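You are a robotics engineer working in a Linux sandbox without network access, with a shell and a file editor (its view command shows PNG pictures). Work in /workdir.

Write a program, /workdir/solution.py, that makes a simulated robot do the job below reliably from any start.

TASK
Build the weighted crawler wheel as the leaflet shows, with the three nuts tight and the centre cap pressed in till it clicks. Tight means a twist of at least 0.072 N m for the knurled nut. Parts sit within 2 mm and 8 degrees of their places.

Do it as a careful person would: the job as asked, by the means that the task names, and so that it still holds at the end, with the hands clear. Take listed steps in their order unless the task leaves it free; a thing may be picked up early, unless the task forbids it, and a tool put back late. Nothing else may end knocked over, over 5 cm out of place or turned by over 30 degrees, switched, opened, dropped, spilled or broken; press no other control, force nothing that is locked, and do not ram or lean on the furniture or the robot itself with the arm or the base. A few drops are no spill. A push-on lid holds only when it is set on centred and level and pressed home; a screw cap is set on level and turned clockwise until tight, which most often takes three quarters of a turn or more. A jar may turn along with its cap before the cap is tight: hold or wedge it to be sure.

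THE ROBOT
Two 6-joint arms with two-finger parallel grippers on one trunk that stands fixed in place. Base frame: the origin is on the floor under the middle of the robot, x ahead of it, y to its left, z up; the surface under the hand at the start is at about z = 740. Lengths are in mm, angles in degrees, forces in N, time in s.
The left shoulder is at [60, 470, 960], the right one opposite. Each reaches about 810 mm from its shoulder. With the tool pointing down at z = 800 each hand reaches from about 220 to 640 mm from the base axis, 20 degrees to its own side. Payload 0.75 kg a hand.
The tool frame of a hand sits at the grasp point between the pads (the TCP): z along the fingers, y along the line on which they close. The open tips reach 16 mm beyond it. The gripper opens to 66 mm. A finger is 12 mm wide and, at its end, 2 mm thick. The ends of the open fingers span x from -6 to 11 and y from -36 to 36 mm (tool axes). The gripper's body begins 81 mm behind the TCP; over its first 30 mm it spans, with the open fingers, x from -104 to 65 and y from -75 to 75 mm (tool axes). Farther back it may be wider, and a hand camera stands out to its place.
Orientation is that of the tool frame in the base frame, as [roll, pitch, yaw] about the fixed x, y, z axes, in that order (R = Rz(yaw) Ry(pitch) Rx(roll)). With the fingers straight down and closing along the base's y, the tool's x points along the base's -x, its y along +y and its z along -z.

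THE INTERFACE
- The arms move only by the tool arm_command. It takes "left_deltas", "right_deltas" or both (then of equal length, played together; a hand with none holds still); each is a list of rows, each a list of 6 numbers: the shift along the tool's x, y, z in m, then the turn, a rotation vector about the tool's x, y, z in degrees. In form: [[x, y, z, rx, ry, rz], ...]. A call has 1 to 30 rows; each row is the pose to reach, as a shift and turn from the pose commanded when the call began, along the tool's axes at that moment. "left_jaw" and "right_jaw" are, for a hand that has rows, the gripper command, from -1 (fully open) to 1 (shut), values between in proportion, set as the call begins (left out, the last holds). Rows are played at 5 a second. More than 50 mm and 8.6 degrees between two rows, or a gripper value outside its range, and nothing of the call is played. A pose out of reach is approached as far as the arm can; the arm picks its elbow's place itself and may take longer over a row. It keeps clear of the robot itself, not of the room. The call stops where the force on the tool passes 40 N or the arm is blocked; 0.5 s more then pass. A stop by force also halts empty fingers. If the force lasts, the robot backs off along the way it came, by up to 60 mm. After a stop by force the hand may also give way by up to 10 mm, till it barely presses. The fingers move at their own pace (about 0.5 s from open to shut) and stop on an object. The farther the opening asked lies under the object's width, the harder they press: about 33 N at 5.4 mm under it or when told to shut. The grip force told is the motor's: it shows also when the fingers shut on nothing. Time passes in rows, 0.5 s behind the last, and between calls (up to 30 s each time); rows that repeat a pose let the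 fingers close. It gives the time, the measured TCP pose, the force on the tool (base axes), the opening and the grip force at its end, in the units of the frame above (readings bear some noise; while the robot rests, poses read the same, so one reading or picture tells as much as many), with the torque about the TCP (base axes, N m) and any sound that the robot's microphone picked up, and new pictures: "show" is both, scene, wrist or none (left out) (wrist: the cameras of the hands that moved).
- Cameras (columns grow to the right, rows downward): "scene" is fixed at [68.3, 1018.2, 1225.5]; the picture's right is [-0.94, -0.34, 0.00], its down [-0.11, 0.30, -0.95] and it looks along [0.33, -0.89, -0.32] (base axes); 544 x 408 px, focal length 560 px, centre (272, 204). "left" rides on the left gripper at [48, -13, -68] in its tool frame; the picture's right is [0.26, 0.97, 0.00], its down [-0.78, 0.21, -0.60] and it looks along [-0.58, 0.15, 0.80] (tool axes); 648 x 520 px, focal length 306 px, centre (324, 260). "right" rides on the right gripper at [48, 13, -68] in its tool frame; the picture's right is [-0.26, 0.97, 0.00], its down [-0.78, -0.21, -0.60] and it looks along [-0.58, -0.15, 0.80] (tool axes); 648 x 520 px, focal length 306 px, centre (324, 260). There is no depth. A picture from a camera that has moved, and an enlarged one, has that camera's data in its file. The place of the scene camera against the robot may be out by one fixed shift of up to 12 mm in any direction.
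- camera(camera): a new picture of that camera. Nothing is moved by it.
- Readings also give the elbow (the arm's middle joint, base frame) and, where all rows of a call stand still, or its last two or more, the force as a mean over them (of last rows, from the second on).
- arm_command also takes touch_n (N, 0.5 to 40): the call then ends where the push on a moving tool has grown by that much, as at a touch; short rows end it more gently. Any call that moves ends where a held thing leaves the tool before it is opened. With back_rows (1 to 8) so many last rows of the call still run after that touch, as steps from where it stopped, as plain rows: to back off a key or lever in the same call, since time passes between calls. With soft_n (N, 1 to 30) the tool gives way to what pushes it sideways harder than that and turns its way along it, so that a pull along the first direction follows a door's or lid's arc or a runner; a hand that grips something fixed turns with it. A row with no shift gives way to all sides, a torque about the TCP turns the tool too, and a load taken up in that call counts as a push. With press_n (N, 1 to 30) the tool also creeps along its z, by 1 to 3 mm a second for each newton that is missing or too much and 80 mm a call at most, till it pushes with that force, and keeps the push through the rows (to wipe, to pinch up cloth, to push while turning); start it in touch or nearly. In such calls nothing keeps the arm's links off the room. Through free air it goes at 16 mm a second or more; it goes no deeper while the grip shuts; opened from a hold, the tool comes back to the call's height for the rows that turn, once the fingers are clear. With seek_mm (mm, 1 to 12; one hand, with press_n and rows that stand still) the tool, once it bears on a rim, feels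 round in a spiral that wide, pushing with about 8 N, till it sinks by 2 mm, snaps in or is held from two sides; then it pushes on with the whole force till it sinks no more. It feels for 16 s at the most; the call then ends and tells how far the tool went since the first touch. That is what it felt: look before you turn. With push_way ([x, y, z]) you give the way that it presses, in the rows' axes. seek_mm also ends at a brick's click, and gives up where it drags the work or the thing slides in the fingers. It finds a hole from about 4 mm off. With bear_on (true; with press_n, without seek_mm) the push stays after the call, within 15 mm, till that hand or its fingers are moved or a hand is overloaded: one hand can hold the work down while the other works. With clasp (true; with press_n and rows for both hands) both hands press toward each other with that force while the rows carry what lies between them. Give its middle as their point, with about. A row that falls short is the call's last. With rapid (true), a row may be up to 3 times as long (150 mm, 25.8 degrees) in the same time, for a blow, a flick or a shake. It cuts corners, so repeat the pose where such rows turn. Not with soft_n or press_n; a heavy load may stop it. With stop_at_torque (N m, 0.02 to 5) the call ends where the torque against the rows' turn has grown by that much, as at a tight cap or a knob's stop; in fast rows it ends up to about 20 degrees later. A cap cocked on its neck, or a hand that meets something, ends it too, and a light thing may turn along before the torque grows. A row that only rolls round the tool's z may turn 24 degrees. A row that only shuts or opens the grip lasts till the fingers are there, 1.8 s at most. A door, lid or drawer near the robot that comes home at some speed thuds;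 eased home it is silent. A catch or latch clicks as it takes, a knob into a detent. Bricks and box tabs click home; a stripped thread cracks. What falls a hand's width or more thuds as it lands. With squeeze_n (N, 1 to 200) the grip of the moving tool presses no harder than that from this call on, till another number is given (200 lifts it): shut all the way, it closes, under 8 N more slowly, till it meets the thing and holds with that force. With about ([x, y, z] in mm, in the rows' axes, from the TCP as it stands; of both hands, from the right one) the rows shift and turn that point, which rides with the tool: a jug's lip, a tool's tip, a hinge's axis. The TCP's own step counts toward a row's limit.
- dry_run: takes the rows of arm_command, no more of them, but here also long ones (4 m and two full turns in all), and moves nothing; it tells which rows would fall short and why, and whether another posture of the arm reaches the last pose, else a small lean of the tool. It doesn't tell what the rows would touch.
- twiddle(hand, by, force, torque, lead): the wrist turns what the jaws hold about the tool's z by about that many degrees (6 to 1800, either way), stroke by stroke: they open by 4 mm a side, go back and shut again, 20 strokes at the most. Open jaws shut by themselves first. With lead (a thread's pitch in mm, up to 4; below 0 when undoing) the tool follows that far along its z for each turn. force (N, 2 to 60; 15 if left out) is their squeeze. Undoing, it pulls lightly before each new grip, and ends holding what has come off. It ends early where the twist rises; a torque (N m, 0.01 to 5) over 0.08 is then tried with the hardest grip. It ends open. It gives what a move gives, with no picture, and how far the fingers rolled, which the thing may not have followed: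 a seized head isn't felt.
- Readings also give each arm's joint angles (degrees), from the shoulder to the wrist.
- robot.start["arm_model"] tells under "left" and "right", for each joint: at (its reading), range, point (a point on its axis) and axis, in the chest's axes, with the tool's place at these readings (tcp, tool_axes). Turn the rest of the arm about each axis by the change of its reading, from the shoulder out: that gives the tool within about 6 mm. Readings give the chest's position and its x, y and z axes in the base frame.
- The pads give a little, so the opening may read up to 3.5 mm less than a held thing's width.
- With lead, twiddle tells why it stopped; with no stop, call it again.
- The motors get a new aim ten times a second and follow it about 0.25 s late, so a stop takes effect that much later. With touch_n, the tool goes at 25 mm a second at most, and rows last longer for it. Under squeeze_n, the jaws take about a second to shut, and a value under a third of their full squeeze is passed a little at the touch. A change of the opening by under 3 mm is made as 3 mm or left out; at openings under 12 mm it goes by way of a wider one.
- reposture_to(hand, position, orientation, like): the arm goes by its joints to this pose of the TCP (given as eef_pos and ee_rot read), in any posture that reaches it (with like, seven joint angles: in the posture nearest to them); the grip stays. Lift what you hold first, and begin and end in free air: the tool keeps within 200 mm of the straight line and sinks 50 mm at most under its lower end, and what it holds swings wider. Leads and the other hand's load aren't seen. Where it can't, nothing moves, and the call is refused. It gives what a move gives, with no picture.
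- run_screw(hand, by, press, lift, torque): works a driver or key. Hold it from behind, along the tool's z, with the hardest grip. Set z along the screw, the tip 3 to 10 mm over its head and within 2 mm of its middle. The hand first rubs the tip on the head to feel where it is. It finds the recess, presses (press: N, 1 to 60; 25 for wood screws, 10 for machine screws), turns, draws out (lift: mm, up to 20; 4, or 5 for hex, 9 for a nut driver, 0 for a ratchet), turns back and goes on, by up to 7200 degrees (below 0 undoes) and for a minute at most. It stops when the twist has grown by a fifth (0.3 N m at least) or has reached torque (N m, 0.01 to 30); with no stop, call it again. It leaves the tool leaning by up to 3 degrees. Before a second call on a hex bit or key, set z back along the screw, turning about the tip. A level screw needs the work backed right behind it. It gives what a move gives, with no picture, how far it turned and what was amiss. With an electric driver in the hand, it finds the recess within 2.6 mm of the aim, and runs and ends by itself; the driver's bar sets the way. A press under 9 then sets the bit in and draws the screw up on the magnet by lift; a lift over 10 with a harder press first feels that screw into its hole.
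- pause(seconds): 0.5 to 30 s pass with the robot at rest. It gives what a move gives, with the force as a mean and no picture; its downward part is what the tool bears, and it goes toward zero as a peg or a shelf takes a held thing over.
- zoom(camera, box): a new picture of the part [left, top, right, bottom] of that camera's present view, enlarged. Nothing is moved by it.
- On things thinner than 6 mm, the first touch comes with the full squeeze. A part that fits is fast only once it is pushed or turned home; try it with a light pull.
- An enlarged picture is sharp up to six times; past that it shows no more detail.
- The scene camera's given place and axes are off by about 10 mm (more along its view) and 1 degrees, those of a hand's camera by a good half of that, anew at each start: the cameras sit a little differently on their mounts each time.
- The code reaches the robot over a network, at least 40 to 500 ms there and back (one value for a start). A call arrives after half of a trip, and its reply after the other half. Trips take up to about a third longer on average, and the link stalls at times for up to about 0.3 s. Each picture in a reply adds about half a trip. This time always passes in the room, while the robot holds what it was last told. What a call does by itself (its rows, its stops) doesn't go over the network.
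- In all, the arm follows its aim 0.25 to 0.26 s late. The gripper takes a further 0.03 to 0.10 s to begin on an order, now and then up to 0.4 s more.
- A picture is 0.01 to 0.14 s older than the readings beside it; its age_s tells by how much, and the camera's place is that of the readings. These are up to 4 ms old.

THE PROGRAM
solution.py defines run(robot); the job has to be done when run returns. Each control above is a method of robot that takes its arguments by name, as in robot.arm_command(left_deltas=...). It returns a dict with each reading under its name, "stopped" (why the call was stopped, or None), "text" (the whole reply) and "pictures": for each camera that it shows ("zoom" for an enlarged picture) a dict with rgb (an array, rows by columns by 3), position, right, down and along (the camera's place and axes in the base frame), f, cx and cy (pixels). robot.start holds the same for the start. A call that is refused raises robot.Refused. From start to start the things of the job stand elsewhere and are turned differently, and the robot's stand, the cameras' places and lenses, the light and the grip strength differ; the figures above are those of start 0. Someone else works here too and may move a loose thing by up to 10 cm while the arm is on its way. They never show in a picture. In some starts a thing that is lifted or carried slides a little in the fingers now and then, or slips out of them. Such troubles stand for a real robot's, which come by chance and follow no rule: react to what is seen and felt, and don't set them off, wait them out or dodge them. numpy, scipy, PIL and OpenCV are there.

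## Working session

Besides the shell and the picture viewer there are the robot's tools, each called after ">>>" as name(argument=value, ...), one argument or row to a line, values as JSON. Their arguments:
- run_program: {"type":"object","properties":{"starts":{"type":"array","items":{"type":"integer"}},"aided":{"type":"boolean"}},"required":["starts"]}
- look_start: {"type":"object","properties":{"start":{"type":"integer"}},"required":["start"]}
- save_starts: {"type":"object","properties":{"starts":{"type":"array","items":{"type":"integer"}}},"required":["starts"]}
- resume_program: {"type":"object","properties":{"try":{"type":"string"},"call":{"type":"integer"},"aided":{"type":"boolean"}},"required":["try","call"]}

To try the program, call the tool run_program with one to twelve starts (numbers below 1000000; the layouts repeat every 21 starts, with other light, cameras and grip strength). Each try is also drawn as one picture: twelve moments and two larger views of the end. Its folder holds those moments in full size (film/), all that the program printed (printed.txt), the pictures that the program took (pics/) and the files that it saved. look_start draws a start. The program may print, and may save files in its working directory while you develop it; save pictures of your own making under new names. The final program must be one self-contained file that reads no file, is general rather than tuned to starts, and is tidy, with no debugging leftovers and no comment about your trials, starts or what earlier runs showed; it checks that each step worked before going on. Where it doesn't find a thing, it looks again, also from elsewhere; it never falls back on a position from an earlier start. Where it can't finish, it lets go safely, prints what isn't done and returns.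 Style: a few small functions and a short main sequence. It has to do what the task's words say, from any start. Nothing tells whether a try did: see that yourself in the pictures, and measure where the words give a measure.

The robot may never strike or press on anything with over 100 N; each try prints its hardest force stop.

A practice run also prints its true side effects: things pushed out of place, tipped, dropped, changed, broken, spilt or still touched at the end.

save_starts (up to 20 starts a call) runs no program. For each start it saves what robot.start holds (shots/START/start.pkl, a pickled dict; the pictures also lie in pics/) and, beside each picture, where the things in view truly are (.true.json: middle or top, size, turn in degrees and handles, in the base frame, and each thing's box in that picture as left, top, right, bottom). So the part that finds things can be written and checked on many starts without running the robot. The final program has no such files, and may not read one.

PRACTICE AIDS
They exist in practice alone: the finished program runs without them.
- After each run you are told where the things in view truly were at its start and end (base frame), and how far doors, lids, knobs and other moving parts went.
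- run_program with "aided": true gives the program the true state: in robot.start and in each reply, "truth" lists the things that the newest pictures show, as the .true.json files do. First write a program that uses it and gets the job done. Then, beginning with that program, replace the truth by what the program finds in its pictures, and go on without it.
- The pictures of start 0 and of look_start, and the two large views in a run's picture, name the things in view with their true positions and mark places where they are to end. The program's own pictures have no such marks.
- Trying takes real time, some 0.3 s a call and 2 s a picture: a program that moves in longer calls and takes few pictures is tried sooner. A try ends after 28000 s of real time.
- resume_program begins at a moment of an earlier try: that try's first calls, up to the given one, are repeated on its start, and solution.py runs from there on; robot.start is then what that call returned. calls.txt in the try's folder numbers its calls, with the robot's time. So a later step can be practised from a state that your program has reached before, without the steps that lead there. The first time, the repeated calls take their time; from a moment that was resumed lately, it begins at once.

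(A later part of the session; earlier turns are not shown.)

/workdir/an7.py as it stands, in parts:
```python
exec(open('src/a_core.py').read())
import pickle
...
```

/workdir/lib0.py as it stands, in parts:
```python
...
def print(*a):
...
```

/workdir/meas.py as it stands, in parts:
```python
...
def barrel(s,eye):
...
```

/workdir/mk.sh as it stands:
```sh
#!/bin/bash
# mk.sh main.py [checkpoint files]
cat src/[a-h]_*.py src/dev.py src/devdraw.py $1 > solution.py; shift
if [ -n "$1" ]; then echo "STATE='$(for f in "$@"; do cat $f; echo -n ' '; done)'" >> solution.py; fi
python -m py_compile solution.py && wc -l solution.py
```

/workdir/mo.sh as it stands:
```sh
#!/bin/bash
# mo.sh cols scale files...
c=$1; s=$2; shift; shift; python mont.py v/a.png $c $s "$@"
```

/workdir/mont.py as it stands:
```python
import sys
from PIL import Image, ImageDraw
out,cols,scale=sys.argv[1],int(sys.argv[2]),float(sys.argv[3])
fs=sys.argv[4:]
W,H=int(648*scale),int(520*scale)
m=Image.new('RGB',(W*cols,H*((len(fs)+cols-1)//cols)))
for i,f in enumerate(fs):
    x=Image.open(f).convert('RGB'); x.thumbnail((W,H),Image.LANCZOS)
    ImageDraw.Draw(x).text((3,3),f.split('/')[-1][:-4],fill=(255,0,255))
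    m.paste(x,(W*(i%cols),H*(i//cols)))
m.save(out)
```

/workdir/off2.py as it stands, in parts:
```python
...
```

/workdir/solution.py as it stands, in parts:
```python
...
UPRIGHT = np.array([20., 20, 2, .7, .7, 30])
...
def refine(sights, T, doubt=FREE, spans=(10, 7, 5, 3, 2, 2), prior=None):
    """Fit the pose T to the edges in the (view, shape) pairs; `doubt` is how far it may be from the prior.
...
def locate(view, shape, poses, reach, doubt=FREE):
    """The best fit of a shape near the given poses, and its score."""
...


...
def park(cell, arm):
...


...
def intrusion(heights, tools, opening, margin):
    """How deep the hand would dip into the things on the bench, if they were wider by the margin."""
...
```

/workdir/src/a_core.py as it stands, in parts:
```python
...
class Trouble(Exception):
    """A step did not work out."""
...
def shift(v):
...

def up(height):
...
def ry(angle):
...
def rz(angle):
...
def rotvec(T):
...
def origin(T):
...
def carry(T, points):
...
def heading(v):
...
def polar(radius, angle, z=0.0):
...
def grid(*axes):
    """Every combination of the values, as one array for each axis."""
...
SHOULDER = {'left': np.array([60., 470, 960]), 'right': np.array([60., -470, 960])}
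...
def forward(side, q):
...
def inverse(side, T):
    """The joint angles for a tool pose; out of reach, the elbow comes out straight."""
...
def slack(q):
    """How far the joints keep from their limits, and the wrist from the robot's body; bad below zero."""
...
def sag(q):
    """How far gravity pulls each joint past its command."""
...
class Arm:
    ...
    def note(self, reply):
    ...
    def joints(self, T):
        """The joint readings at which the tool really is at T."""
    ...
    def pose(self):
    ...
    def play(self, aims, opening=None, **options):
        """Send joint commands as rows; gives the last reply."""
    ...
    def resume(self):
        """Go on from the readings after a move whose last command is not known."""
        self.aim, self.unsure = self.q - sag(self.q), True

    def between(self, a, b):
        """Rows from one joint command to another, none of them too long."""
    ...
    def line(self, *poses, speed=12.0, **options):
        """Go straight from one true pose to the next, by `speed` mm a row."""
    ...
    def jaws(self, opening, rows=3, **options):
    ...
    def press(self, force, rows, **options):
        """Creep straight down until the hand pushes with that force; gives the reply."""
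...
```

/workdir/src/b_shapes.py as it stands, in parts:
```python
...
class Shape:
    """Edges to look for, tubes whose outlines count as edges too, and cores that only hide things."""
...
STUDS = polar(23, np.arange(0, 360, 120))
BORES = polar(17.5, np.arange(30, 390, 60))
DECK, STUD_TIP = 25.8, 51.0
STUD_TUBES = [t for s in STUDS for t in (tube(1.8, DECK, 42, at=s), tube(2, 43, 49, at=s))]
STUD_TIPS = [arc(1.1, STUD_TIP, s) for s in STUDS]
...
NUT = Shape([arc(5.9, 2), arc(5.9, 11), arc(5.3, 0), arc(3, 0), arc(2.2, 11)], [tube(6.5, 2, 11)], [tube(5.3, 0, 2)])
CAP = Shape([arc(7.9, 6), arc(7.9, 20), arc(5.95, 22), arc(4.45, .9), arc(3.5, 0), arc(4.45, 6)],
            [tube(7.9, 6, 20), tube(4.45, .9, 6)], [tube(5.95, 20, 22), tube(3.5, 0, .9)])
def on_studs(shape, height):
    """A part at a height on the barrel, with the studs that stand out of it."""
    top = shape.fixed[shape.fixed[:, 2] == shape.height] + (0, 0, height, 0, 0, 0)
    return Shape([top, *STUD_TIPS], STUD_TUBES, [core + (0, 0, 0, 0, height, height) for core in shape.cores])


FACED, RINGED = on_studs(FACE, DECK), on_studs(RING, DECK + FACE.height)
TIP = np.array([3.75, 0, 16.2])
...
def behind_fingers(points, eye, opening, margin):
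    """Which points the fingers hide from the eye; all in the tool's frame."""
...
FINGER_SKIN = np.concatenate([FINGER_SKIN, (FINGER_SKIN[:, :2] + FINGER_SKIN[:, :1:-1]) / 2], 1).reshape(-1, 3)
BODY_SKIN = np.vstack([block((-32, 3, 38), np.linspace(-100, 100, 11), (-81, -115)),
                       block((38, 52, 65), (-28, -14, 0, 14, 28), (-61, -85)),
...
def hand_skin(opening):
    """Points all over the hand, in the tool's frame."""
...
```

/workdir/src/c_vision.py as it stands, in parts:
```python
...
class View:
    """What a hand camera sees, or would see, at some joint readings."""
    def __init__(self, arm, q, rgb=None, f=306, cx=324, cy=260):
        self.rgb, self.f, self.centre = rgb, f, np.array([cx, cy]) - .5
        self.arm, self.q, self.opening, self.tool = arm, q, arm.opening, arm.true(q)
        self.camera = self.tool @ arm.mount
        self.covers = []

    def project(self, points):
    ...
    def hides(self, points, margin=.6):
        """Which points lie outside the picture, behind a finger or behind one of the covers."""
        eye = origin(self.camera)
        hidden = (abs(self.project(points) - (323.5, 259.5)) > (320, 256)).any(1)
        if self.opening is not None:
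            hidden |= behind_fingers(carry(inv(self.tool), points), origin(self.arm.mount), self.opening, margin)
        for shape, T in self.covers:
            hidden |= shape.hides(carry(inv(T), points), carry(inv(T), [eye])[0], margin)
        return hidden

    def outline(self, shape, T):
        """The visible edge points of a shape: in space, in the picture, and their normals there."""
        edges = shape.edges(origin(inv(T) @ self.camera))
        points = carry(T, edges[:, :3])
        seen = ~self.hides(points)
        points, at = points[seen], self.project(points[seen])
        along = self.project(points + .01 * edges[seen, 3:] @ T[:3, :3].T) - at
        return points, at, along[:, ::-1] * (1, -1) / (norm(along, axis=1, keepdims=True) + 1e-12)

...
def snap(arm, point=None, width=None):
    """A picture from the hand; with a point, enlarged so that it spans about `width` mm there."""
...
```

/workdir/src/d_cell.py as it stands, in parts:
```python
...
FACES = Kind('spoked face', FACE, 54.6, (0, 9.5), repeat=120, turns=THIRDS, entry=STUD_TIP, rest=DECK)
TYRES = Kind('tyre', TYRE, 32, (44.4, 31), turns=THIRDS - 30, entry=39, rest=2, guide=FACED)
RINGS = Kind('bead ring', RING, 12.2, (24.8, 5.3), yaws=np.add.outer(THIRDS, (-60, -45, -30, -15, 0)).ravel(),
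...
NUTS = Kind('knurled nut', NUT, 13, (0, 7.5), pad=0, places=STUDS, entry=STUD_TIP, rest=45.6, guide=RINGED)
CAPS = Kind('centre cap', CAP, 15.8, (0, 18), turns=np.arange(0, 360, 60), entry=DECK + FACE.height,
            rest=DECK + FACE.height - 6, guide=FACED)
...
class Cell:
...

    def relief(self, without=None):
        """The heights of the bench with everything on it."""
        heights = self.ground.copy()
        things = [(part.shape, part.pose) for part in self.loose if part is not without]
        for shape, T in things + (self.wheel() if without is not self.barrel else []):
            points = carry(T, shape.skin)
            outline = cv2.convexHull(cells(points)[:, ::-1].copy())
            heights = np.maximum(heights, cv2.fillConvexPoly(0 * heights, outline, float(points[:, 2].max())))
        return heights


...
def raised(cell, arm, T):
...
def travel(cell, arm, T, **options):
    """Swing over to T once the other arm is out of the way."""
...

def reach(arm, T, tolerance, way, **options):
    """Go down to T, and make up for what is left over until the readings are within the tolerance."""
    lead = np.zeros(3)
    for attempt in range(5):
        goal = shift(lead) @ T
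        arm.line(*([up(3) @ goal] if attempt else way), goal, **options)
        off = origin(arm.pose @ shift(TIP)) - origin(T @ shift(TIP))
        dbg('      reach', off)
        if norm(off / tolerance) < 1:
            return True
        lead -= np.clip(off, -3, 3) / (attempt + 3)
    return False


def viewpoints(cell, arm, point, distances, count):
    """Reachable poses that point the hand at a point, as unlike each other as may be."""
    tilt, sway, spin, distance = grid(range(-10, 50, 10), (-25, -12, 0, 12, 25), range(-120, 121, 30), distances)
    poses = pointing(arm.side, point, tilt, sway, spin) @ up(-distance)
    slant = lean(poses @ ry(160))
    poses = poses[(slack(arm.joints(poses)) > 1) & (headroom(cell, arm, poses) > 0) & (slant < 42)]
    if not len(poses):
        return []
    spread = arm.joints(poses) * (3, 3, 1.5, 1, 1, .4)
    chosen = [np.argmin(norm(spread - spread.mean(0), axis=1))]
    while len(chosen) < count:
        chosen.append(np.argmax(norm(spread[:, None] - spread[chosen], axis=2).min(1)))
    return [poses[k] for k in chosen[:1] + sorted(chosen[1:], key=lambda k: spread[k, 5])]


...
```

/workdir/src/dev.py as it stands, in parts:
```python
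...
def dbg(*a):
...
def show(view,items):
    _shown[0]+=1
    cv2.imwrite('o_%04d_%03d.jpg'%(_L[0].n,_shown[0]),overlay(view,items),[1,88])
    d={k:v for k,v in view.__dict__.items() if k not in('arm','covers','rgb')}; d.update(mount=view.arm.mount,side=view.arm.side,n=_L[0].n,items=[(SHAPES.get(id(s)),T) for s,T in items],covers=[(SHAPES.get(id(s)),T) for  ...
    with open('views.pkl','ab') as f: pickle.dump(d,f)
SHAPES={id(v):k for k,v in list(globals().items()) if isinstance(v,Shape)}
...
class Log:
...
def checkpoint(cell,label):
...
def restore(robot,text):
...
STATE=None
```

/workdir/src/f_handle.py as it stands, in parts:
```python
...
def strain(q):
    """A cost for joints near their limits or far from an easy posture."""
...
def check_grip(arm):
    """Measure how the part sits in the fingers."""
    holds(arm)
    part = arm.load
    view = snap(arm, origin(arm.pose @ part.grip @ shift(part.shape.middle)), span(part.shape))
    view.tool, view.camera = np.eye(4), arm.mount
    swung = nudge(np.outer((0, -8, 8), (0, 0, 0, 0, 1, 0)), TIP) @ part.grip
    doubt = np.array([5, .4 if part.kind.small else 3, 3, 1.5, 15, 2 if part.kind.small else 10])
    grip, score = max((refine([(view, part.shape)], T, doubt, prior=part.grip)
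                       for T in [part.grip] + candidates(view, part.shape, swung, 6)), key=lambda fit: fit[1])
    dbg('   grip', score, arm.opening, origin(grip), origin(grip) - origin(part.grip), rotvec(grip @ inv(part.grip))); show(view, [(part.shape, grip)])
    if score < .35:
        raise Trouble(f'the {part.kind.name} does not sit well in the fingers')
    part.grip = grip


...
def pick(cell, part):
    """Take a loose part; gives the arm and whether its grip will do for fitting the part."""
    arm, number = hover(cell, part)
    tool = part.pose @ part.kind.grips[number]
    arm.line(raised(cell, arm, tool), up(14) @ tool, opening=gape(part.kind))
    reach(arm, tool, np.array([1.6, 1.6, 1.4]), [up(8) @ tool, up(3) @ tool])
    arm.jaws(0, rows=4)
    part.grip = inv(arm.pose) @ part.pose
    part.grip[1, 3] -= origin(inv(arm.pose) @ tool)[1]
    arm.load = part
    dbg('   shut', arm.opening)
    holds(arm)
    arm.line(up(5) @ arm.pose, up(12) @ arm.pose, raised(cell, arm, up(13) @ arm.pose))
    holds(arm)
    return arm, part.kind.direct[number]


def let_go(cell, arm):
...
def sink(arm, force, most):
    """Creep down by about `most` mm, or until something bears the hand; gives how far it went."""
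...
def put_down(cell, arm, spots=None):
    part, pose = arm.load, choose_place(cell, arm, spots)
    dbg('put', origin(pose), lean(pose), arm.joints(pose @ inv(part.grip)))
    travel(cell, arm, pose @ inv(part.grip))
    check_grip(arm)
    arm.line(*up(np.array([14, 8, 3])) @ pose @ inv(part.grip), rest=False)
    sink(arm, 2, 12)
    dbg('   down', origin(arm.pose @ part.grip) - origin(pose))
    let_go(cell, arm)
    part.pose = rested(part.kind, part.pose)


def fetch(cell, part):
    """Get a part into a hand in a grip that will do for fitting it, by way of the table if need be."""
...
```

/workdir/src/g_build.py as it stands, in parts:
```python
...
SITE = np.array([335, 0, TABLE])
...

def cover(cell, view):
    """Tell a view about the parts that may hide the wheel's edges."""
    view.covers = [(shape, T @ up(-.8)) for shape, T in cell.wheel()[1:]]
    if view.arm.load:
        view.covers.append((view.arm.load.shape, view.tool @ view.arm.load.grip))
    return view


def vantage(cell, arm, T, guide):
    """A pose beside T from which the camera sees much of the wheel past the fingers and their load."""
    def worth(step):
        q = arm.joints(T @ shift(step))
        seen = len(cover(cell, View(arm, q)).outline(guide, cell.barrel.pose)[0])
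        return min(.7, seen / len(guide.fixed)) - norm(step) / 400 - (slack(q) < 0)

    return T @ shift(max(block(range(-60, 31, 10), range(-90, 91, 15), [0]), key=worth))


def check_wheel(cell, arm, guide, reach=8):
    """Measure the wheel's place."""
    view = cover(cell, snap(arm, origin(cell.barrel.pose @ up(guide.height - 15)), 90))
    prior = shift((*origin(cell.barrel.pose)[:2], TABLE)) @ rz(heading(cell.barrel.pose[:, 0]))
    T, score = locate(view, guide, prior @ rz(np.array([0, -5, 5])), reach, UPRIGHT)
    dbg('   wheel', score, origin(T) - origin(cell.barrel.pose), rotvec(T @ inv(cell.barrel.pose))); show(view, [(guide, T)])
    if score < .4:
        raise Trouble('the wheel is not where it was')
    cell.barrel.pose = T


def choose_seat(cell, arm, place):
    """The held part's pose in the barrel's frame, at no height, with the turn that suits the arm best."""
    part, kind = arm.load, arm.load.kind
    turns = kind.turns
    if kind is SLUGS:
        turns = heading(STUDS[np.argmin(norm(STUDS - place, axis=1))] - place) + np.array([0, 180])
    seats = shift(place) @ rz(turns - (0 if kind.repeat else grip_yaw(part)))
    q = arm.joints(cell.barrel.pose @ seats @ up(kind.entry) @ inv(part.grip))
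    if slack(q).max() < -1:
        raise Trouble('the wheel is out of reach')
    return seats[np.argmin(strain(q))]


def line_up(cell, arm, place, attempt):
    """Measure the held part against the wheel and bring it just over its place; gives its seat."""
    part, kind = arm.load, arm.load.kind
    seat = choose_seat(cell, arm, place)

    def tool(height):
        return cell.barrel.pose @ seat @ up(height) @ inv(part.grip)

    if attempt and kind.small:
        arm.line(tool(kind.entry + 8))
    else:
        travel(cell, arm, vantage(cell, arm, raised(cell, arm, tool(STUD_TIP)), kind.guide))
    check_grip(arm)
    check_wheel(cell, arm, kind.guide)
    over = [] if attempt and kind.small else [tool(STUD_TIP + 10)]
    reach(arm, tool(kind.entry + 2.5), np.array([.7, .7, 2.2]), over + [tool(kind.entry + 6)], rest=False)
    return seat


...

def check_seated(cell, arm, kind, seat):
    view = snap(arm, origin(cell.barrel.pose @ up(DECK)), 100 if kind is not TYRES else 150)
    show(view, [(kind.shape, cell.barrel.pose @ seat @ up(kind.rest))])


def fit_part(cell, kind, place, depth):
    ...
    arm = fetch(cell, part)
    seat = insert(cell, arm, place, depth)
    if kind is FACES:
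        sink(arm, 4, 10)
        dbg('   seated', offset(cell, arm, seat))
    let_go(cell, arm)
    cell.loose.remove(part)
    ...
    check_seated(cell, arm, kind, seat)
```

```bash
cd /workdir && ls runs/018_start21/o_* | tr '\n' ' '; ./mo.sh 4 .7 runs/018_start21/o_0{237,252,253,262,273,308,319,328,330,332,334}*.jpg
```

```text
runs/018_start21/o_0217_001.jpg runs/018_start21/o_0223_002.jpg runs/018_start21/o_0224_003.jpg runs/018_start21/o_0237_004.jpg runs/018_start21/o_0242_005.jpg runs/018_start21/o_0252_006.jpg runs/018_start21/o_0253_007.jpg runs/018_start21/o_0262_008.jpg runs/018_start21/o_0266_009.jpg runs/018_start21/o_0272_010.jpg runs/018_start21/o_0273_011.jpg runs/018_start21/o_0284_012.jpg runs/018_start21/o_0285_013.jpg runs/018_start21/o_0296_014.jpg runs/018_start21/o_0297_015.jpg runs/018_start21/o_0308_016.jpg runs/018_start21/o_0312_017.jpg runs/018_start21/o_0318_018.jpg runs/018_start21/o_0319_019.jpg runs/018_start21/o_0328_020.jpg runs/018_start21/o_0330_021.jpg runs/018_start21/o_0332_022.jpg runs/018_start21/o_0334_023.jpg 
```

View /workdir/v/a.png

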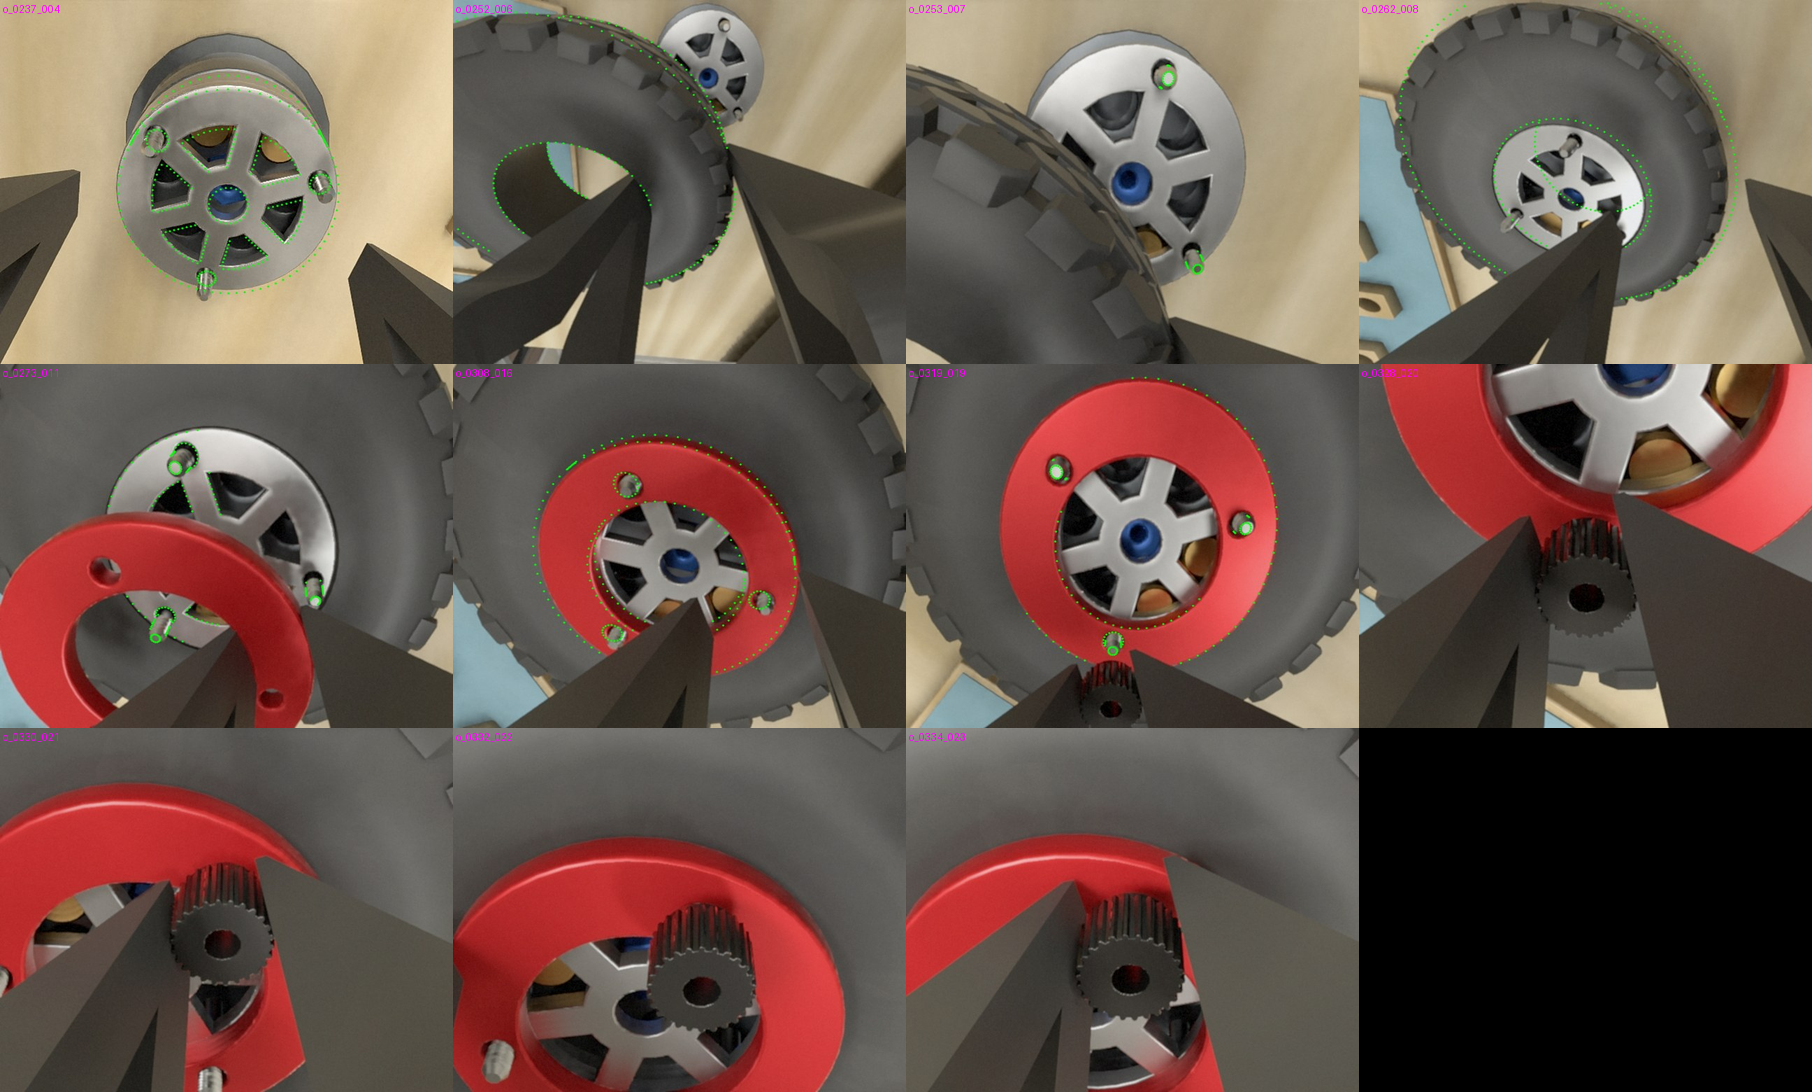

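```bash
cd /workdir
python - <<'EOF'
s=open('src/a_core.py').read()
s=s.replace('''        """Go on from the readings after a move whose last command is not known."""
        self.aim, self.unsure = self.q - sag(self.q), True''','''        """Go on after a stop, which sets the command to about where the arm is."""
        self.aim, self.unsure = self.q, True''')
s+='''
    def roll(self, to, opening, wait=0, step=23.5, **options):
        """Turn the last joint alone, after `wait` rows for the fingers; gives the reply."""
        before, angle = self.pose, to - self.aim[5]
        angles = [0] * wait + list(np.linspace(0, angle, 2 + int(abs(angle) / step))[1:])
        options.update({self.side + '_deltas': [[0, 0, 0, 0, 0, a] for a in angles], self.side + '_jaw': 1 - opening / 33})
        reply = self.note(self.robot.arm_command(**options))
        self.aim = np.r_[self.aim[:5], to]
        if reply['stopped']:
            self.resume()
        elif 'press_n' in options:
            self.aim = inverse(self.side, up(self.pose[2, 3] - before[2, 3]) @ forward(self.side, self.aim))
            self.unsure = True
        return reply
'''
open('src/a_core.py','w').write(s)

s=open('src/b_shapes.py').read()
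s=s.replace("Shape([top, *STUD_TIPS], STUD_TUBES, [core + (0, 0, 0, 0, height, height) for core in shape.cores])","Shape([top, *STUD_TIPS], STUD_TUBES)")
open('src/b_shapes.py','w').write(s)

s=open('src/d_cell.py').read()
s=s.replace('''    def relief(self''','''    def guide(self, shape):
        """A shape in the barrel's frame, hidden where the fitted parts hide it."""
        cores = [core + np.r_[origin(T)[:2], 0, 0, T[2, 3], T[2, 3]] for kind, T in self.fitted for core in kind.shape.cores]
        return Shape([shape.fixed], shape.tubes, shape.cores + cores)

    def relief(self''')
i=s.index('def reach('); j=s.index('def viewpoints')
s=s[:i]+'''def descend(arm, T):
    """Go down the last bit to T, and again if the readings show too much of a miss."""
    lead = np.zeros(3)
    for heights in ((8, 3, 0), (5, 5, 2, 0), (5, 5, 2, 0), (5, 5, 2, 0)):
        arm.line(*up(np.array(heights)) @ shift(lead) @ T)
        miss = origin(arm.pose @ shift(TIP)) - origin(T @ shift(TIP))
        dbg('      descend', miss)
        if norm(miss) < 1.7:
            return
        lead -= np.clip(miss, -3, 3) / 2


'''+s[j:]
s=s.replace("entry=39, rest=2","entry=38, rest=1")
open('src/d_cell.py','w').write(s)

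s=open('src/f_handle.py').read()
s=s.replace("    reach(arm, tool, np.array([1.6, 1.6, 1.4]), [up(8) @ tool, up(3) @ tool])\n","    descend(arm, tool)\n")
s=s.replace('''    arm.line(*up(np.array([14, 8, 3])) @ pose @ inv(part.grip), rest=False)
    sink(arm, 2, 12)
''','''    arm.line(*up(np.array([14, 8, 4, 2, 0, -2])) @ pose @ inv(part.grip))
''')
open('src/f_handle.py','w').write(s)

s=open('src/g_build.py').read()
i=s.index('def cover('); j=s.index('def vantage')
s=s[:i]+s[j:]
s=s.replace("len(cover(cell, View(arm, q)).outline","len(View(arm, q).outline").replace("view = cover(cell, snap(arm, origin(cell.barrel.pose @ up(guide.height - 15)), 90))","view = snap(arm, origin(cell.barrel.pose @ up(guide.height - 15)), 90)")
s=s.replace("    return seats[np.argmin(strain(q))]","    return seats[np.argmin(strain(q) if kind is not NUTS else abs(q[:, 5] + 150))]")
i=s.index('def line_up'); j=s.index('def check_seated')
s=s[:i]+'''def line_up(cell, arm, place):
    """Measure the held part against the wheel and bring it over its place; gives its seat."""
    part, kind = arm.load, arm.load.kind
    seat, guide = choose_seat(cell, arm, place), cell.guide(kind.guide)
    travel(cell, arm, vantage(cell, arm, raised(cell, arm, tool_at(cell, arm, seat, STUD_TIP)), guide))
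    check_grip(arm)
    check_wheel(cell, arm, guide)
    arm.line(*tool_at(cell, arm, seat, np.array([STUD_TIP + 12, kind.entry + 9, kind.entry + 4])))
    return seat


def tool_at(cell, arm, seat, height):
    return cell.barrel.pose @ seat @ up(height) @ inv(arm.load.grip)


def offset(cell, arm, seat):
    """Where the held part's foot is, seen from its seat."""
    return origin(inv(cell.barrel.pose @ seat) @ arm.pose @ arm.load.grip)


def peck(cell, arm, seat):
    """Lower the held part gently at its place until it goes in; tells whether it did."""
    kind = arm.load.kind
    lead = -.3 * offset(cell, arm, seat) * (1, 1, 0)
    dbg('   over', offset(cell, arm, seat))
    for attempt in range(6):
        heights = kind.entry + np.array([4] * 2 * bool(attempt) + [3, 2, .5, -1, -3, -4.5])
        arm.line(*tool_at(cell, arm, seat @ shift(lead + polar(.6 * (attempt > 1), 137 * attempt)), heights))
        off = offset(cell, arm, seat)
        dbg('   peck', off, arm.robot.last[arm.side + '_ft_force'])
        if off[2] < kind.entry - 2.3 if kind is not NUTS else norm(off[:2]) < 1.3:
            return True
        lead -= .35 * np.clip(off, -2, 2) * (1, 1, 0)
    return False


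def insert(cell, arm, place, depth):
    """Line the held part up with its place and lower it in by that depth; gives its seat."""
    kind = arm.load.kind
    for _ in range(3):
        seat = line_up(cell, arm, place)
        if peck(cell, arm, seat):
            if depth:
                arm.line(up(kind.entry - depth - offset(cell, arm, seat)[2]) @ arm.pose, speed=3)
                dbg('   deep', offset(cell, arm, seat))
            return seat
    raise Trouble(f'the {kind.name} does not go into its place')


'''+s[j:]
s=s.replace('''    if kind is FACES:
        sink(arm, 4, 10)
        dbg('   seated', offset(cell, arm, seat))
''','')
open('src/g_build.py','w').write(s)
s=open('src/c_vision.py').read()
s=s.replace("        self.covers = []\n","        self.load = arm.load and (arm.load.shape, arm.load.grip)\n")
i=s.index('        """Which points lie outside'); j=s.index('    def outline')
s=s[:i]+'''        """Which points lie outside the picture, behind a finger or behind what the fingers hold."""
        hidden = (abs(self.project(points) - (323.5, 259.5)) > (320, 256)).any(1)
        points, eye = carry(inv(self.tool), points), origin(self.arm.mount)
        if self.opening is not None:
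            hidden |= behind_fingers(points, eye, self.opening, margin)
        if self.load:
            shape, grip = self.load
            hidden |= shape.hides(carry(inv(grip), points), carry(inv(grip), [eye])[0], margin)
        return hidden

'''+s[j:]
open('src/c_vision.py','w').write(s)
s=open('src/f_handle.py').read()
s=s.replace("    view.tool, view.camera = np.eye(4), arm.mount\n","    view.tool, view.camera, view.load = np.eye(4), arm.mount, None\n")
open('src/f_handle.py','w').write(s)
s=open('src/dev.py').read()
s=s.replace("if k not in('arm','covers','rgb')}","if k not in('arm','load','rgb')}").replace("covers=[(SHAPES.get(id(s)),T) for s,T in view.covers]","load=view.load and (SHAPES.get(id(view.load[0])),view.load[1])")
open('src/dev.py','w').write(s)
EOF
cat > t5.py <<'EOF'
def rep(c,arm,seat,r,tag):
    s=arm.side; dbg(tag,'off',offset(c,arm,seat),'q5 %.1f aim %.1f'%(arm.q[5],arm.aim[5]),'open',arm.opening,r[s+'_gripper_force'],'F',r[s+'_ft_force'],'M',r[s+'_moment'])
def nut(c,place,sq,press,tq):
    part=min((p for p in c.loose if p.kind is NUTS),key=lambda p:norm(p.middle-SITE))
    arm=fetch(c,part); seat=insert(c,arm,place,0); checkpoint(c,'nuton')
    kw=dict(press_n=press) if press else {}
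    for i in range(9):
        r=arm.roll(160,0,wait=4,squeeze_n=sq,stop_at_torque=tq,**kw); rep(c,arm,seat,r,'turn')
        if i in(0,2) or r['stopped']: show(snap(arm,origin(arm.pose@arm.load.grip),50),[])
        if r['stopped'] and i>1: break
        r=arm.roll(-160,21,wait=2); rep(c,arm,seat,r,'  back')
    for i in range(3):
        if arm.q[5]>140: r=arm.roll(0,21,wait=2); rep(c,arm,seat,r,'  back')
        r=arm.roll(arm.q[5]+20,0,wait=5,step=2,squeeze_n=200,stop_at_torque=.1,press_n=8); rep(c,arm,seat,r,'tight')
        r=arm.note(arm.robot.pause(seconds=.5)); rep(c,arm,seat,r,'   pause')
    arm.jaws(22); show(snap(arm,origin(arm.pose@arm.load.grip),50),[])
    let_go(c,arm); c.loose.remove(part); c.fitted.append((NUTS,seat@up(NUTS.rest)))
    check_wheel(c,arm,c.guide(RINGED),12); checkpoint(c,'nut')
def run(robot):
    robot=Log(robot); c=restore(robot,STATE); c.setbacks=0
    try:
        nut(c,STUDS[0],12,2,.05)
    except Exception: dbg(traceback.format_exc())
    try:
        for a in c.arms: a.load=None; a.jaws(30,squeeze_n=200)
        part=[p for p in c.loose if p.kind is CAPS][0]
        arm=fetch(c,part); seat=line_up(c,arm,CAPS.places[0]); checkpoint(c,'capover')
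        for k in range(3):
            arm.line(*tool_at(c,arm,seat,CAPS.entry+np.array([4,4,3,2,.5,-1,-3,-4.5]))); rep(c,arm,seat,robot.last,'peck')
            if offset(c,arm,seat)[2]<CAPS.entry-1.5: break
        show(snap(arm,origin(arm.pose@arm.load.grip),60),[])
        for f in(4,8,12,16,22):
            r=arm.press(f,6); rep(c,arm,seat,r,'press %d'%f)
        show(snap(arm,origin(arm.pose@arm.load.grip),60),[])
        let_go(c,arm); show(snap(arm,origin(c.barrel.pose@up(45)),80),[(CAP,c.barrel.pose@seat@up(CAPS.rest))])
    except Exception: dbg(traceback.format_exc())
EOF
./mk.sh t5.py runs/018_start21/ck_0309_ring.txt; python off2.py 2>&1 | tail -3
```

```text
1193 solution.py
    print(p.kind.name,origin(inv(T)@V),len(cover(c,View(arm,arm.joints(V))).outline(p.kind.guide,c.barrel.pose)[0])/len(p.kind.guide.fixed),time.time()-t); arm.load=None
                                           ^^^^^
NameError: name 'cover' is not defined. Did you mean: 'hover'?
```

>>> resume_program(
  try="018_start21",
  call=309,
  aided=true,
)

```text
start 21: the program ran to its end; ended at 706 s after 59 calls; force stops 0; side effects: bl cap is still touched; picture: runs/019_start21/film.png
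truly, at the start (base frame, mm): wheel barrel middle [568.0, -83.0, 765.0], turned -81.0 degrees; brass slug middle [506.0, 118.0, 762.0], turned -89.0 degrees; brass slug middle [533.0, -192.0, 755.0], turned 91.0 degrees; brass slug middle [550.0, 63.0, 762.0], turned 147.0 degrees; brass slug middle [514.0, -154.0, 755.0], turned 52.0 degrees; brass slug middle [584.0, 31.0, 762.0], turned 30.0 degrees; brass slug middle [477.0, -70.0, 755.0], turned -99.0 degrees; hex hub middle [600.0, 144.0, 760.0], turned 173.0 degrees; spoked face middle [466.0, 282.0, 747.0], turned -108.0 degrees; crawler tyre middle [590.0, -288.0, 768.0], turned -86.0 degrees; bead ring middle [464.0, -288.0, 757.0], turned -92.0 degrees; knurled nut middle [436.0, -503.0, 745.0], turned 152.0 degrees; knurled nut middle [316.0, -277.0, 745.0], turned 169.0 degrees; knurled nut middle [279.0, -330.0, 745.0], turned -46.0 degrees; centre cap middle [437.0, -445.0, 755.0], turned 78.0 degrees; wheel tyre board middle [530.0, -345.0, 747.0], turned -92.0 degrees
truly, at the end (base frame, mm): wheel barrel middle [353.0, 11.0, 765.0], turned -38.0 degrees; brass slug middle [340.0, 22.0, 759.0], turned -3.0 degrees; brass slug middle [533.0, -192.0, 755.0], turned 91.0 degrees; brass slug middle [550.0, 63.0, 762.0], turned 147.0 degrees; brass slug middle [514.0, -154.0, 755.0], turned 52.0 degrees; brass slug middle [584.0, 31.0, 762.0], turned 30.0 degrees; brass slug middle [356.0, 29.0, 759.0], turned -134.0 degrees; hex hub middle [354.0, 11.0, 757.0], turned 142.0 degrees; spoked face middle [353.0, 11.0, 773.0], turned -158.0 degrees; crawler tyre middle [353.0, 11.0, 762.0], turned 26.0 degrees; bead ring middle [353.0, 11.0, 783.0], turned -38.0 degrees; knurled nut middle [368.0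, 29.0, 795.0], turned -5.0 degrees; knurled nut middle [279.0, -330.0, 745.0], turned -46.0 degrees; centre cap middle [346.0, 11.0, 813.0], turned 104.0 degrees; wheel weight board middle [536.0, 108.0, 747.0], turned -89.0 degrees; yellow phase lead middle [603.0, 407.0, 750.0]
```

```bash
cd /workdir; cat runs/019_start21/dbg.txt | cut -c1-240
```

```text
[309 0s c1] grip for knurled nut right -33.16 direct True tilt 0.00 [ 37.35  22.21 126.51  -0.25  31.82  -9.14]
[312 583s c1]    observe knurled nut right 0.82 [ 317.04 -275.79  738.61] [ 0.95 -2.63 -0.89] 2.08
[312 583s c1] grip for knurled nut right -35.25 direct True tilt 0.00 [ 36.88  22.26 126.74  -0.25  31.55  -9.59]
[314 588s c1]       descend [-0.77 -0.55  0.38]
[315 589s c1]    shut 11.80
[319 603s c2]    grip 0.83 11.80 [ 0.16 -0.   18.6 ] [-0.83  0.01 -0.78] [ 0.3   0.17 -0.  ]
[320 603s c2]    wheel 0.76 [-1.08  2.1   0.35] [1.2  0.18 0.31]
[321 606s c2]    over [ 0.26  0.01 55.04]
[322 608s c2]    peck [-0.28 -0.78 49.45] [7.6, 11.2, 1.5]
[323 610s c2] ==== checkpoint nuton 609.60
[324 614s c2] turn off [-0.99 -5.   47.88] q5 159.3 aim 160.0 open 11.40 14.40 F [-6.6, -10.3, 3.9] M [0.09, -0.12, 0.03]
[326 619s c2]   back off [-0.3  -2.15 42.96] q5 -159.9 aim -160.0 open 21.30 0.10 F [-2.1, -3.6, 1.9] M [-0.15, 0.03, 0.01]
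[327 622s c2]    # arm_command stopped in row 6 (right hand): the torque grew by the amount asked; the commanded pose is now the measured one ['stopped in row 6 (right hand): the torque grew by the amount asked; the commanded pose is now th
[327 622s c2] turn off [ 1.19 -2.85 43.16] q5 -152.5 aim -152.5 open 11.80 11.10 F [-8.0, -14.3, -0.7] M [0.21, -0.04, -0.01]
[329 624s c2]   back off [ 1.29 -3.21 43.67] q5 -160.5 aim -160.0 open 20.50 0.00 F [-1.4, -3.5, 1.3] M [-0.22, 0.02, 0.0]
[330 628s c2]    # arm_command stopped in row 7 (right hand): the torque grew by the amount asked; the commanded pose is now the measured one ['stopped in row 7 (right hand): the torque grew by the amount asked; the commanded pose is now th
[330 628s c2] turn off [ 0.01 -7.89 43.  ] q5 -150.2 aim -150.2 open 11.80 10.40 F [6.2, 9.5, -1.1] M [-0.15, 0.24, 0.01]
[332 633s c2] tight off [ -0.51 -15.09  42.77] q5 -131.9 aim -130.2 open 11.00 33.10 F [-5.8, -9.4, 8.9] M [-0.1, -0.32, 0.07]
[333 635s c2]    pause off [ -0.52 -15.08  42.77] q5 -131.7 aim -130.2 open 11.00 32.80 F [-5.6, -9.9, 8.8] M [-0.01, -0.27, 0.03]
[334 638s c2] tight off [ -0.05 -17.26  42.8 ] q5 -113.4 aim -111.7 open 11.00 33.30 F [7.7, 14.5, 11.9] M [-0.54, 0.02, 0.09]
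[335 640s c2]    pause off [ -0.08 -17.16  42.8 ] q5 -113.3 aim -111.7 open 11.00 32.60 F [7.3, 12.5, 11.6] M [-0.51, 0.03, 0.03]
[336 644s c2] tight off [ -0.21 -18.49  42.5 ] q5 -95.0 aim -93.3 open 11.00 32.90 F [0.0, 1.2, 10.4] M [-0.11, -0.03, 0.05]
[337 645s c2]    pause off [ -0.25 -18.39  42.5 ] q5 -94.9 aim -93.3 open 11.00 32.70 F [0.4, 0.7, 10.8] M [-0.04, -0.11, 0.05]
[342 651s c2]    wheel 0.15 [ 7.05 -3.05 -5.1 ] [-0.25  0.48  2.92]
[342 651s c2] Traceback (most recent call last):
  File "solution.py", line 1178, in run
    nut(c,STUDS[0],12,2,.05)
    ~~~^^^^^^^^^^^^^^^^^^^^^
  File "solution.py", line 1174, in nut
    check_wheel(c,arm,c.guide(RINGED),12); checkpoint(c,'nut')
    ~~~~~~~~~~~^^^^^^^^^^^^^^^^^^^^^^^^^^
  File "solution.py", line 1019, in check_wheel
    raise Trouble('the wheel is not where it was')
<run_path>.Trouble: the wheel is not where it was

[344 654s c2] grip for centre cap right -31.85 direct True tilt 0.00 [  4.28  26.61 112.78  -0.25  41.2  -12.21]
[348 663s c2]    observe centre cap right 0.82 [ 431.09 -434.23  754.37] [-6.    6.92 10.37] 89.88
[348 663s c2] grip for centre cap right 77.01 direct False tilt 44.88 [-8.06 53.49 75.52 20.7  92.12 21.49]
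[350 668s c3]    observe centre cap right 0.89 [ 431.26 -433.75  754.09] [ 0.18  0.48 -0.28] 89.93
[350 668s c3] grip for centre cap right 74.95 direct False tilt 44.93 [-7.98 53.6  75.37 20.71 92.2  21.49]
[352 672s c3]       descend [ 1.2  -0.2   0.47]
[353 674s c3]    shut 14.40
[354 676s c3] put [ 470. -135.  740.] 0.00 [ 54.65  59.81  59.79 -44.09  80.09 119.97]
[356 681s c3]    grip 0.89 14.40 [17.18 -0.08 25.15] [ 0.51 -0.07 -0.57] [ 0.06 -0.12 -0.1 ]
[357 685s c3]    down [-0.22  1.56 -0.37]
[359 689s c3] grip for centre cap right -32.13 direct True tilt 0.00 [39.09 49.97 67.45 -0.25 63.24 13.14]
[361 694s c3]    observe centre cap right 0.83 [ 469.64 -133.25  740.06] [-0.11  0.23  0.43] 0.13
[361 694s c3] grip for centre cap right -35.48 direct True tilt 0.00 [39.16 49.95 67.39 -0.25 63.32  7.64]
[363 698s c3]       descend [-0.75 -0.28 -0.76]
[364 700s c3]    shut 14.40
[367 706s c4]    grip 0.86 14.40 [ 3.9  -0.06 28.97] [-0.34 -0.05 -0.66] [ 0.47 -0.45  0.  ]
[368 706s c4]    wheel 0.18 [4.96 4.79 3.87] [-0.43  0.39  4.04]
[368 706s c4] Traceback (most recent call last):
  File "solution.py", line 1183, in run
    arm=fetch(c,part); seat=line_up(c,arm,CAPS.places[0]); checkpoint(c,'capover')
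                            ~~~~~~~^^^^^^^^^^^^^^^^^^^^^^
  File "solution.py", line 1042, in line_up
    check_wheel(cell, arm, guide)
    ~~~~~~~~~~~^^^^^^^^^^^^^^^^^^
  File "solution.py", line 1019, in check_wheel
    raise Trouble('the wheel is not where it was')
<run_path>.Trouble: the wheel is not where it was
```

```bash
cd /workdir
python - <<'EOF'
s=open('src/b_shapes.py').read()
s=s.replace("np.linspace(-100, 100, 11), (-81, -115))","np.linspace(-78, 78, 9), (-81, -115))")
open('src/b_shapes.py','w').write(s)
s=open('src/a_core.py').read()
i=s.index("    def roll(")
s=s[:i]+'''    def roll(self, to, opening, wait, step=23.5, **options):
        """Turn the last joint alone, after `wait` rows for the fingers; tells whether a twist stopped it."""
        aim, angle = self.aim, to - self.aim[5]
        angles = [0] * wait + list(np.linspace(0, angle, 2 + int(abs(angle) / step))[1:])
        options.update({self.side + '_deltas': [[0, 0, 0, 0, 0, a] for a in angles], self.side + '_jaw': 1 - opening / 33})
        reply = self.note(self.robot.arm_command(**options))
        self.aim, self.last = np.r_[aim[:5], to], reply
        if reply['stopped']:
            self.resume()
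            self.play(self.between(self.aim, np.r_[aim[:5], self.q[5]]))
        return bool(reply['stopped'])
'''
open('src/a_core.py','w').write(s)
s=open('src/g_build.py').read()
s=s.replace('''def line_up(cell, arm, place):
    """Measure the held part against the wheel and bring it over its place; gives its seat."""''','''def line_up(cell, arm, place):
    """Measure the held part against the wheel from above its place; gives its seat."""''')
s=s.replace('''    arm.line(*tool_at(cell, arm, seat, np.array([STUD_TIP + 12, kind.entry + 9, kind.entry + 4])))
    return seat
''','''    return seat
''')
s=s.replace('''    lead = -.3 * offset''','''    arm.line(*tool_at(cell, arm, seat, np.array([STUD_TIP + 12, kind.entry + 9, kind.entry + 4])))
    lead = -.3 * offset''')
s+='''

def steady(cell, arm, stud):
    """Rest the fingertips on the tyre, clear of a hand that turns on the stud, so that the wheel cannot turn along."""
    angle, yaw, tilt, spin = grid(range(0, 360, 20), range(-45, 46, 15), (50, 55, 60, 65), range(-120, 121, 30))
    points = carry(cell.barrel.pose, polar(48, angle, TYRE_TOP))
    tools = shift(points) @ rz(heading(points - SHOULDER[arm.side]) + yaw) @ ry(180 - tilt) @ rz(spin) @ shift(-TIP)
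    tools = up(points[:, 2] - carry(tools, hand_skin(0)[:4])[..., 2].min(1)) @ tools
    skin = carry(inv(cell.barrel.pose) @ tools, hand_skin(0))
    swept = np.interp(skin[..., 2] - STUD_TIP, (0, 20, 55, 56, 95, 96), (22, 30, 50, 85, 85, 112))
    room = (norm((skin - stud)[..., :2], axis=-1) - swept).min(-1)
    over_tyre = (norm(skin[..., :2], axis=-1) < 62) & (skin[..., 2] < TYRE_TOP - 1)
    q = arm.joints(tools)
    cost = (strain(q) - np.minimum(room, 45) + 100 * (slack(q) < 0) + 100 * over_tyre.any(-1)
            + 20 * intrusion(cell.relief(without=cell.barrel), up(-3) @ tools, 0, 2)
            + 100 * (norm(skin[..., :2], axis=-1).min(-1) < 41))
    tool = tools[cost.argmin()]
    dbg('steady', cost.min(), room[cost.argmin()], q[cost.argmin()], [v[cost.argmin()] for v in (angle, yaw, tilt, spin)])
    back = shift(70 * polar(1, heading(-tool[:, 2]))) @ up(25) @ tool
    arm.parked = False
    swing(cell, arm, back, opening=0)
    arm.line(*up(np.array([14, 6, 2, 0, -2, -4, -7])) @ tool)
    dbg('   rests', origin(arm.pose) - origin(tool), arm.robot.last[arm.side + '_ft_force'])
    return back
'''
open('src/g_build.py','w').write(s)
s=open('src/b_shapes.py').read()
s=s.replace("DECK, STUD_TIP = 25.8, 51.0","DECK, TYRE_TOP, STUD_TIP = 25.8, 42.8, 51.0")
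open('src/b_shapes.py','w').write(s)
EOF
cat > t5.py <<'EOF'
def rep(c,arm,seat,r,tag):
    s=arm.side; dbg(tag,'off',offset(c,arm,seat),'q5 %.1f aim %.1f'%(arm.q[5],arm.aim[5]),'open',arm.opening,r[s+'_gripper_force'],'F',r[s+'_ft_force'],'M',r[s+'_moment'])
def nutlook(c,arm,place):
    v=snap(arm,origin(c.barrel.pose@shift(place)@up(50)),75); v.load=None
    R,s1=refine([(v,RINGED)],c.barrel.pose,UPRIGHT,(20,10,7,5,3,2))
    T,s2=locate(v,NUT,[R@shift(place)@up(48)],3,np.array([.2,.2,4,.5,.5,1])); dbg('      look',s1,s2,'wheel',origin(R)-origin(c.barrel.pose),rotvec(R@inv(c.barrel.pose)),'nut',origin(inv(R)@T)-place); show(v,[(RINGED,R),(NUT,T)])
def nut(c,place,sq,tq):
    part=min((p for p in c.loose if p.kind is NUTS),key=lambda p:norm(p.middle-SITE))
    arm=fetch(c,part); other=c.arms[arm is c.arms[0]]; seat=line_up(c,arm,place); back=steady(c,other,place); check_wheel(c,arm,c.guide(RINGED))
    cv2.imwrite('scene.jpg',arm.robot.camera(camera='scene')['pictures']['scene']['rgb'][...,::-1])
    peck(c,arm,seat); checkpoint(c,'nuton')
    for i in range(9):
        st=arm.roll(160,0,3,squeeze_n=sq,stop_at_torque=tq); rep(c,arm,seat,arm.last,'turn')
        if st and i>1: break
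        arm.roll(-160,24,2); rep(c,arm,seat,arm.last,'  back'); nutlook(c,arm,place)
    arm.roll(0,24,2); nutlook(c,arm,place); arm.jaws(0,rows=5,squeeze_n=25)
    for i in range(12):
        arm.roll(arm.aim[5]+4,0,0,step=2); rep(c,arm,seat,arm.last,'tight')
        if abs(arm.last[arm.side+'_moment'][2])>.13: break
    r=arm.note(arm.robot.pause(seconds=1)); rep(c,arm,seat,r,'   pause')
    arm.jaws(24,squeeze_n=200); nutlook(c,arm,place)
    let_go(c,arm); c.loose.remove(part); c.fitted.append((NUTS,seat@up(NUTS.rest)))
    other.line(up(12)@other.pose,back); park(c,other)
    check_wheel(c,arm,c.guide(RINGED),12); checkpoint(c,'nut')
def run(robot):
    robot=Log(robot); c=restore(robot,STATE); c.setbacks=0
    try:
        nut(c,STUDS[0],10,.05)
    except Exception: dbg(traceback.format_exc())
    try:
        for a in c.arms: a.load=None; a.jaws(30,squeeze_n=200)
        part=[p for p in c.loose if p.kind is CAPS][0]
        arm=fetch(c,part); seat=line_up(c,arm,CAPS.places[0]); checkpoint(c,'capover')
        arm.line(*tool_at(c,arm,seat,np.array([63,48,44])))
        for k in range(3):
            arm.line(*tool_at(c,arm,seat,CAPS.entry+np.array([4,4,3,2,.5,-1,-3,-4.5]))); rep(c,arm,seat,robot.last,'peck')
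            if offset(c,arm,seat)[2]<CAPS.entry-1.5: break
        show(snap(arm,origin(arm.pose@arm.load.grip),60),[])
        for f in(4,8,12,16,22):
            r=arm.press(f,6); rep(c,arm,seat,r,'press %d'%f)
        show(snap(arm,origin(arm.pose@arm.load.grip),60),[])
        let_go(c,arm); show(snap(arm,origin(c.barrel.pose@up(45)),80),[(CAP,c.barrel.pose@seat@up(CAPS.rest))])
    except Exception: dbg(traceback.format_exc())
EOF
./mk.sh t5.py runs/018_start21/ck_0309_ring.txt; cat > off2.py <<'EOF'
import sys,os
os.chdir('/tmp'); exec(open('/workdir/solution.py').read())
class R: start={}; Refused=Exception
rb=Log(R()); c=restore(rb,STATE); c.setbacks=0
dbg=print
def swing(*a,**k): raise Trouble
for arm in c.arms:
  for a in range(0,360,45):
    t=time.time()
    try: steady(c,arm,polar(23,a))
    except Trouble: pass
print(time.time()-t)
EOF
python off2.py
```

```text
1222 solution.py
steady 27.381012512995284 -19.078606115585842 [-35.27  42.6  106.33 -97.65  54.93 114.  ] [np.float64(40.0), np.float64(-45.0), np.float64(65.0), np.float64(-30.0)]
steady 31.07032304764158 -22.767916650232138 [-35.27  42.6  106.33 -97.65  54.93 114.  ] [np.float64(40.0), np.float64(-45.0), np.float64(65.0), np.float64(-30.0)]
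steady 26.193415462071894 -17.799279623495423 [-35.97  41.57 109.11 -98.26  55.47 116.04] [np.float64(60.0), np.float64(-45.0), np.float64(65.0), np.float64(-30.0)]
steady 11.47650961356246 -5.976814602314448 [-34.94  44.92 102.28 -96.83  54.52  21.95] [np.float64(20.0), np.float64(-45.0), np.float64(65.0), np.float64(-120.0)]
steady -4.522011428269284 12.916147266845755 [-35.97  41.57 109.11 -98.26  55.47 116.04] [np.float64(60.0), np.float64(-45.0), np.float64(65.0), np.float64(-30.0)]
steady -11.321994101123577 19.62440049853302 [-35.27  42.6  106.33 -97.65  54.93 114.  ] [np.float64(40.0), np.float64(-45.0), np.float64(65.0), np.float64(-30.0)]
steady -5.052934839450527 13.35534123685997 [-35.27  42.6  106.33 -97.65  54.93 114.  ] [np.float64(40.0), np.float64(-45.0), np.float64(65.0), np.float64(-30.0)]
steady 11.466741295375146 -3.164334897965702 [-35.27  42.6  106.33 -97.65  54.93 114.  ] [np.float64(40.0), np.float64(-45.0), np.float64(65.0), np.float64(-30.0)]
steady 1.8034592989628102 6.536740548347552 [  35.76   43.44  104.56   96.92   56.56 -116.47] [np.float64(260.0), np.float64(45.0), np.float64(65.0), np.float64(30.0)]
steady -13.029926823739526 21.37012667104989 [  35.76   43.44  104.56   96.92   56.56 -116.47] [np.float64(260.0), np.float64(45.0), np.float64(65.0), np.float64(30.0)]
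steady -14.691428092929282 23.031627940239645 [  35.76   43.44  104.56   96.92   56.56 -116.47] [np.float64(260.0), np.float64(45.0), np.float64(65.0), np.float64(30.0)]
steady -4.6756473518960515 13.102612347346962 [  36.6    42.44  107.17   97.52   57.05 -118.37] [np.float64(240.0), np.float64(45.0), np.float64(65.0), np.float64(30.0)]
steady 12.447370509539263 -4.020405514088353 [  36.6    42.44  107.17   97.52   57.05 -118.37] [np.float64(240.0), np.float64(45.0), np.float64(65.0), np.float64(30.0)]
steady 26.746504542985768 -18.31953954753486 [  36.6    42.44  107.17   97.52   57.05 -118.37] [np.float64(240.0), np.float64(45.0), np.float64(65.0), np.float64(30.0)]
steady 27.49857582985476 -19.1583759825444 [  35.76   43.44  104.56   96.92   56.56 -116.47] [np.float64(260.0), np.float64(45.0), np.float64(65.0), np.float64(30.0)]
steady 19.08093276419932 -10.740732916888959 [  35.76   43.44  104.56   96.92   56.56 -116.47] [np.float64(260.0), np.float64(45.0), np.float64(65.0), np.float64(30.0)]
0.2150735855102539
```

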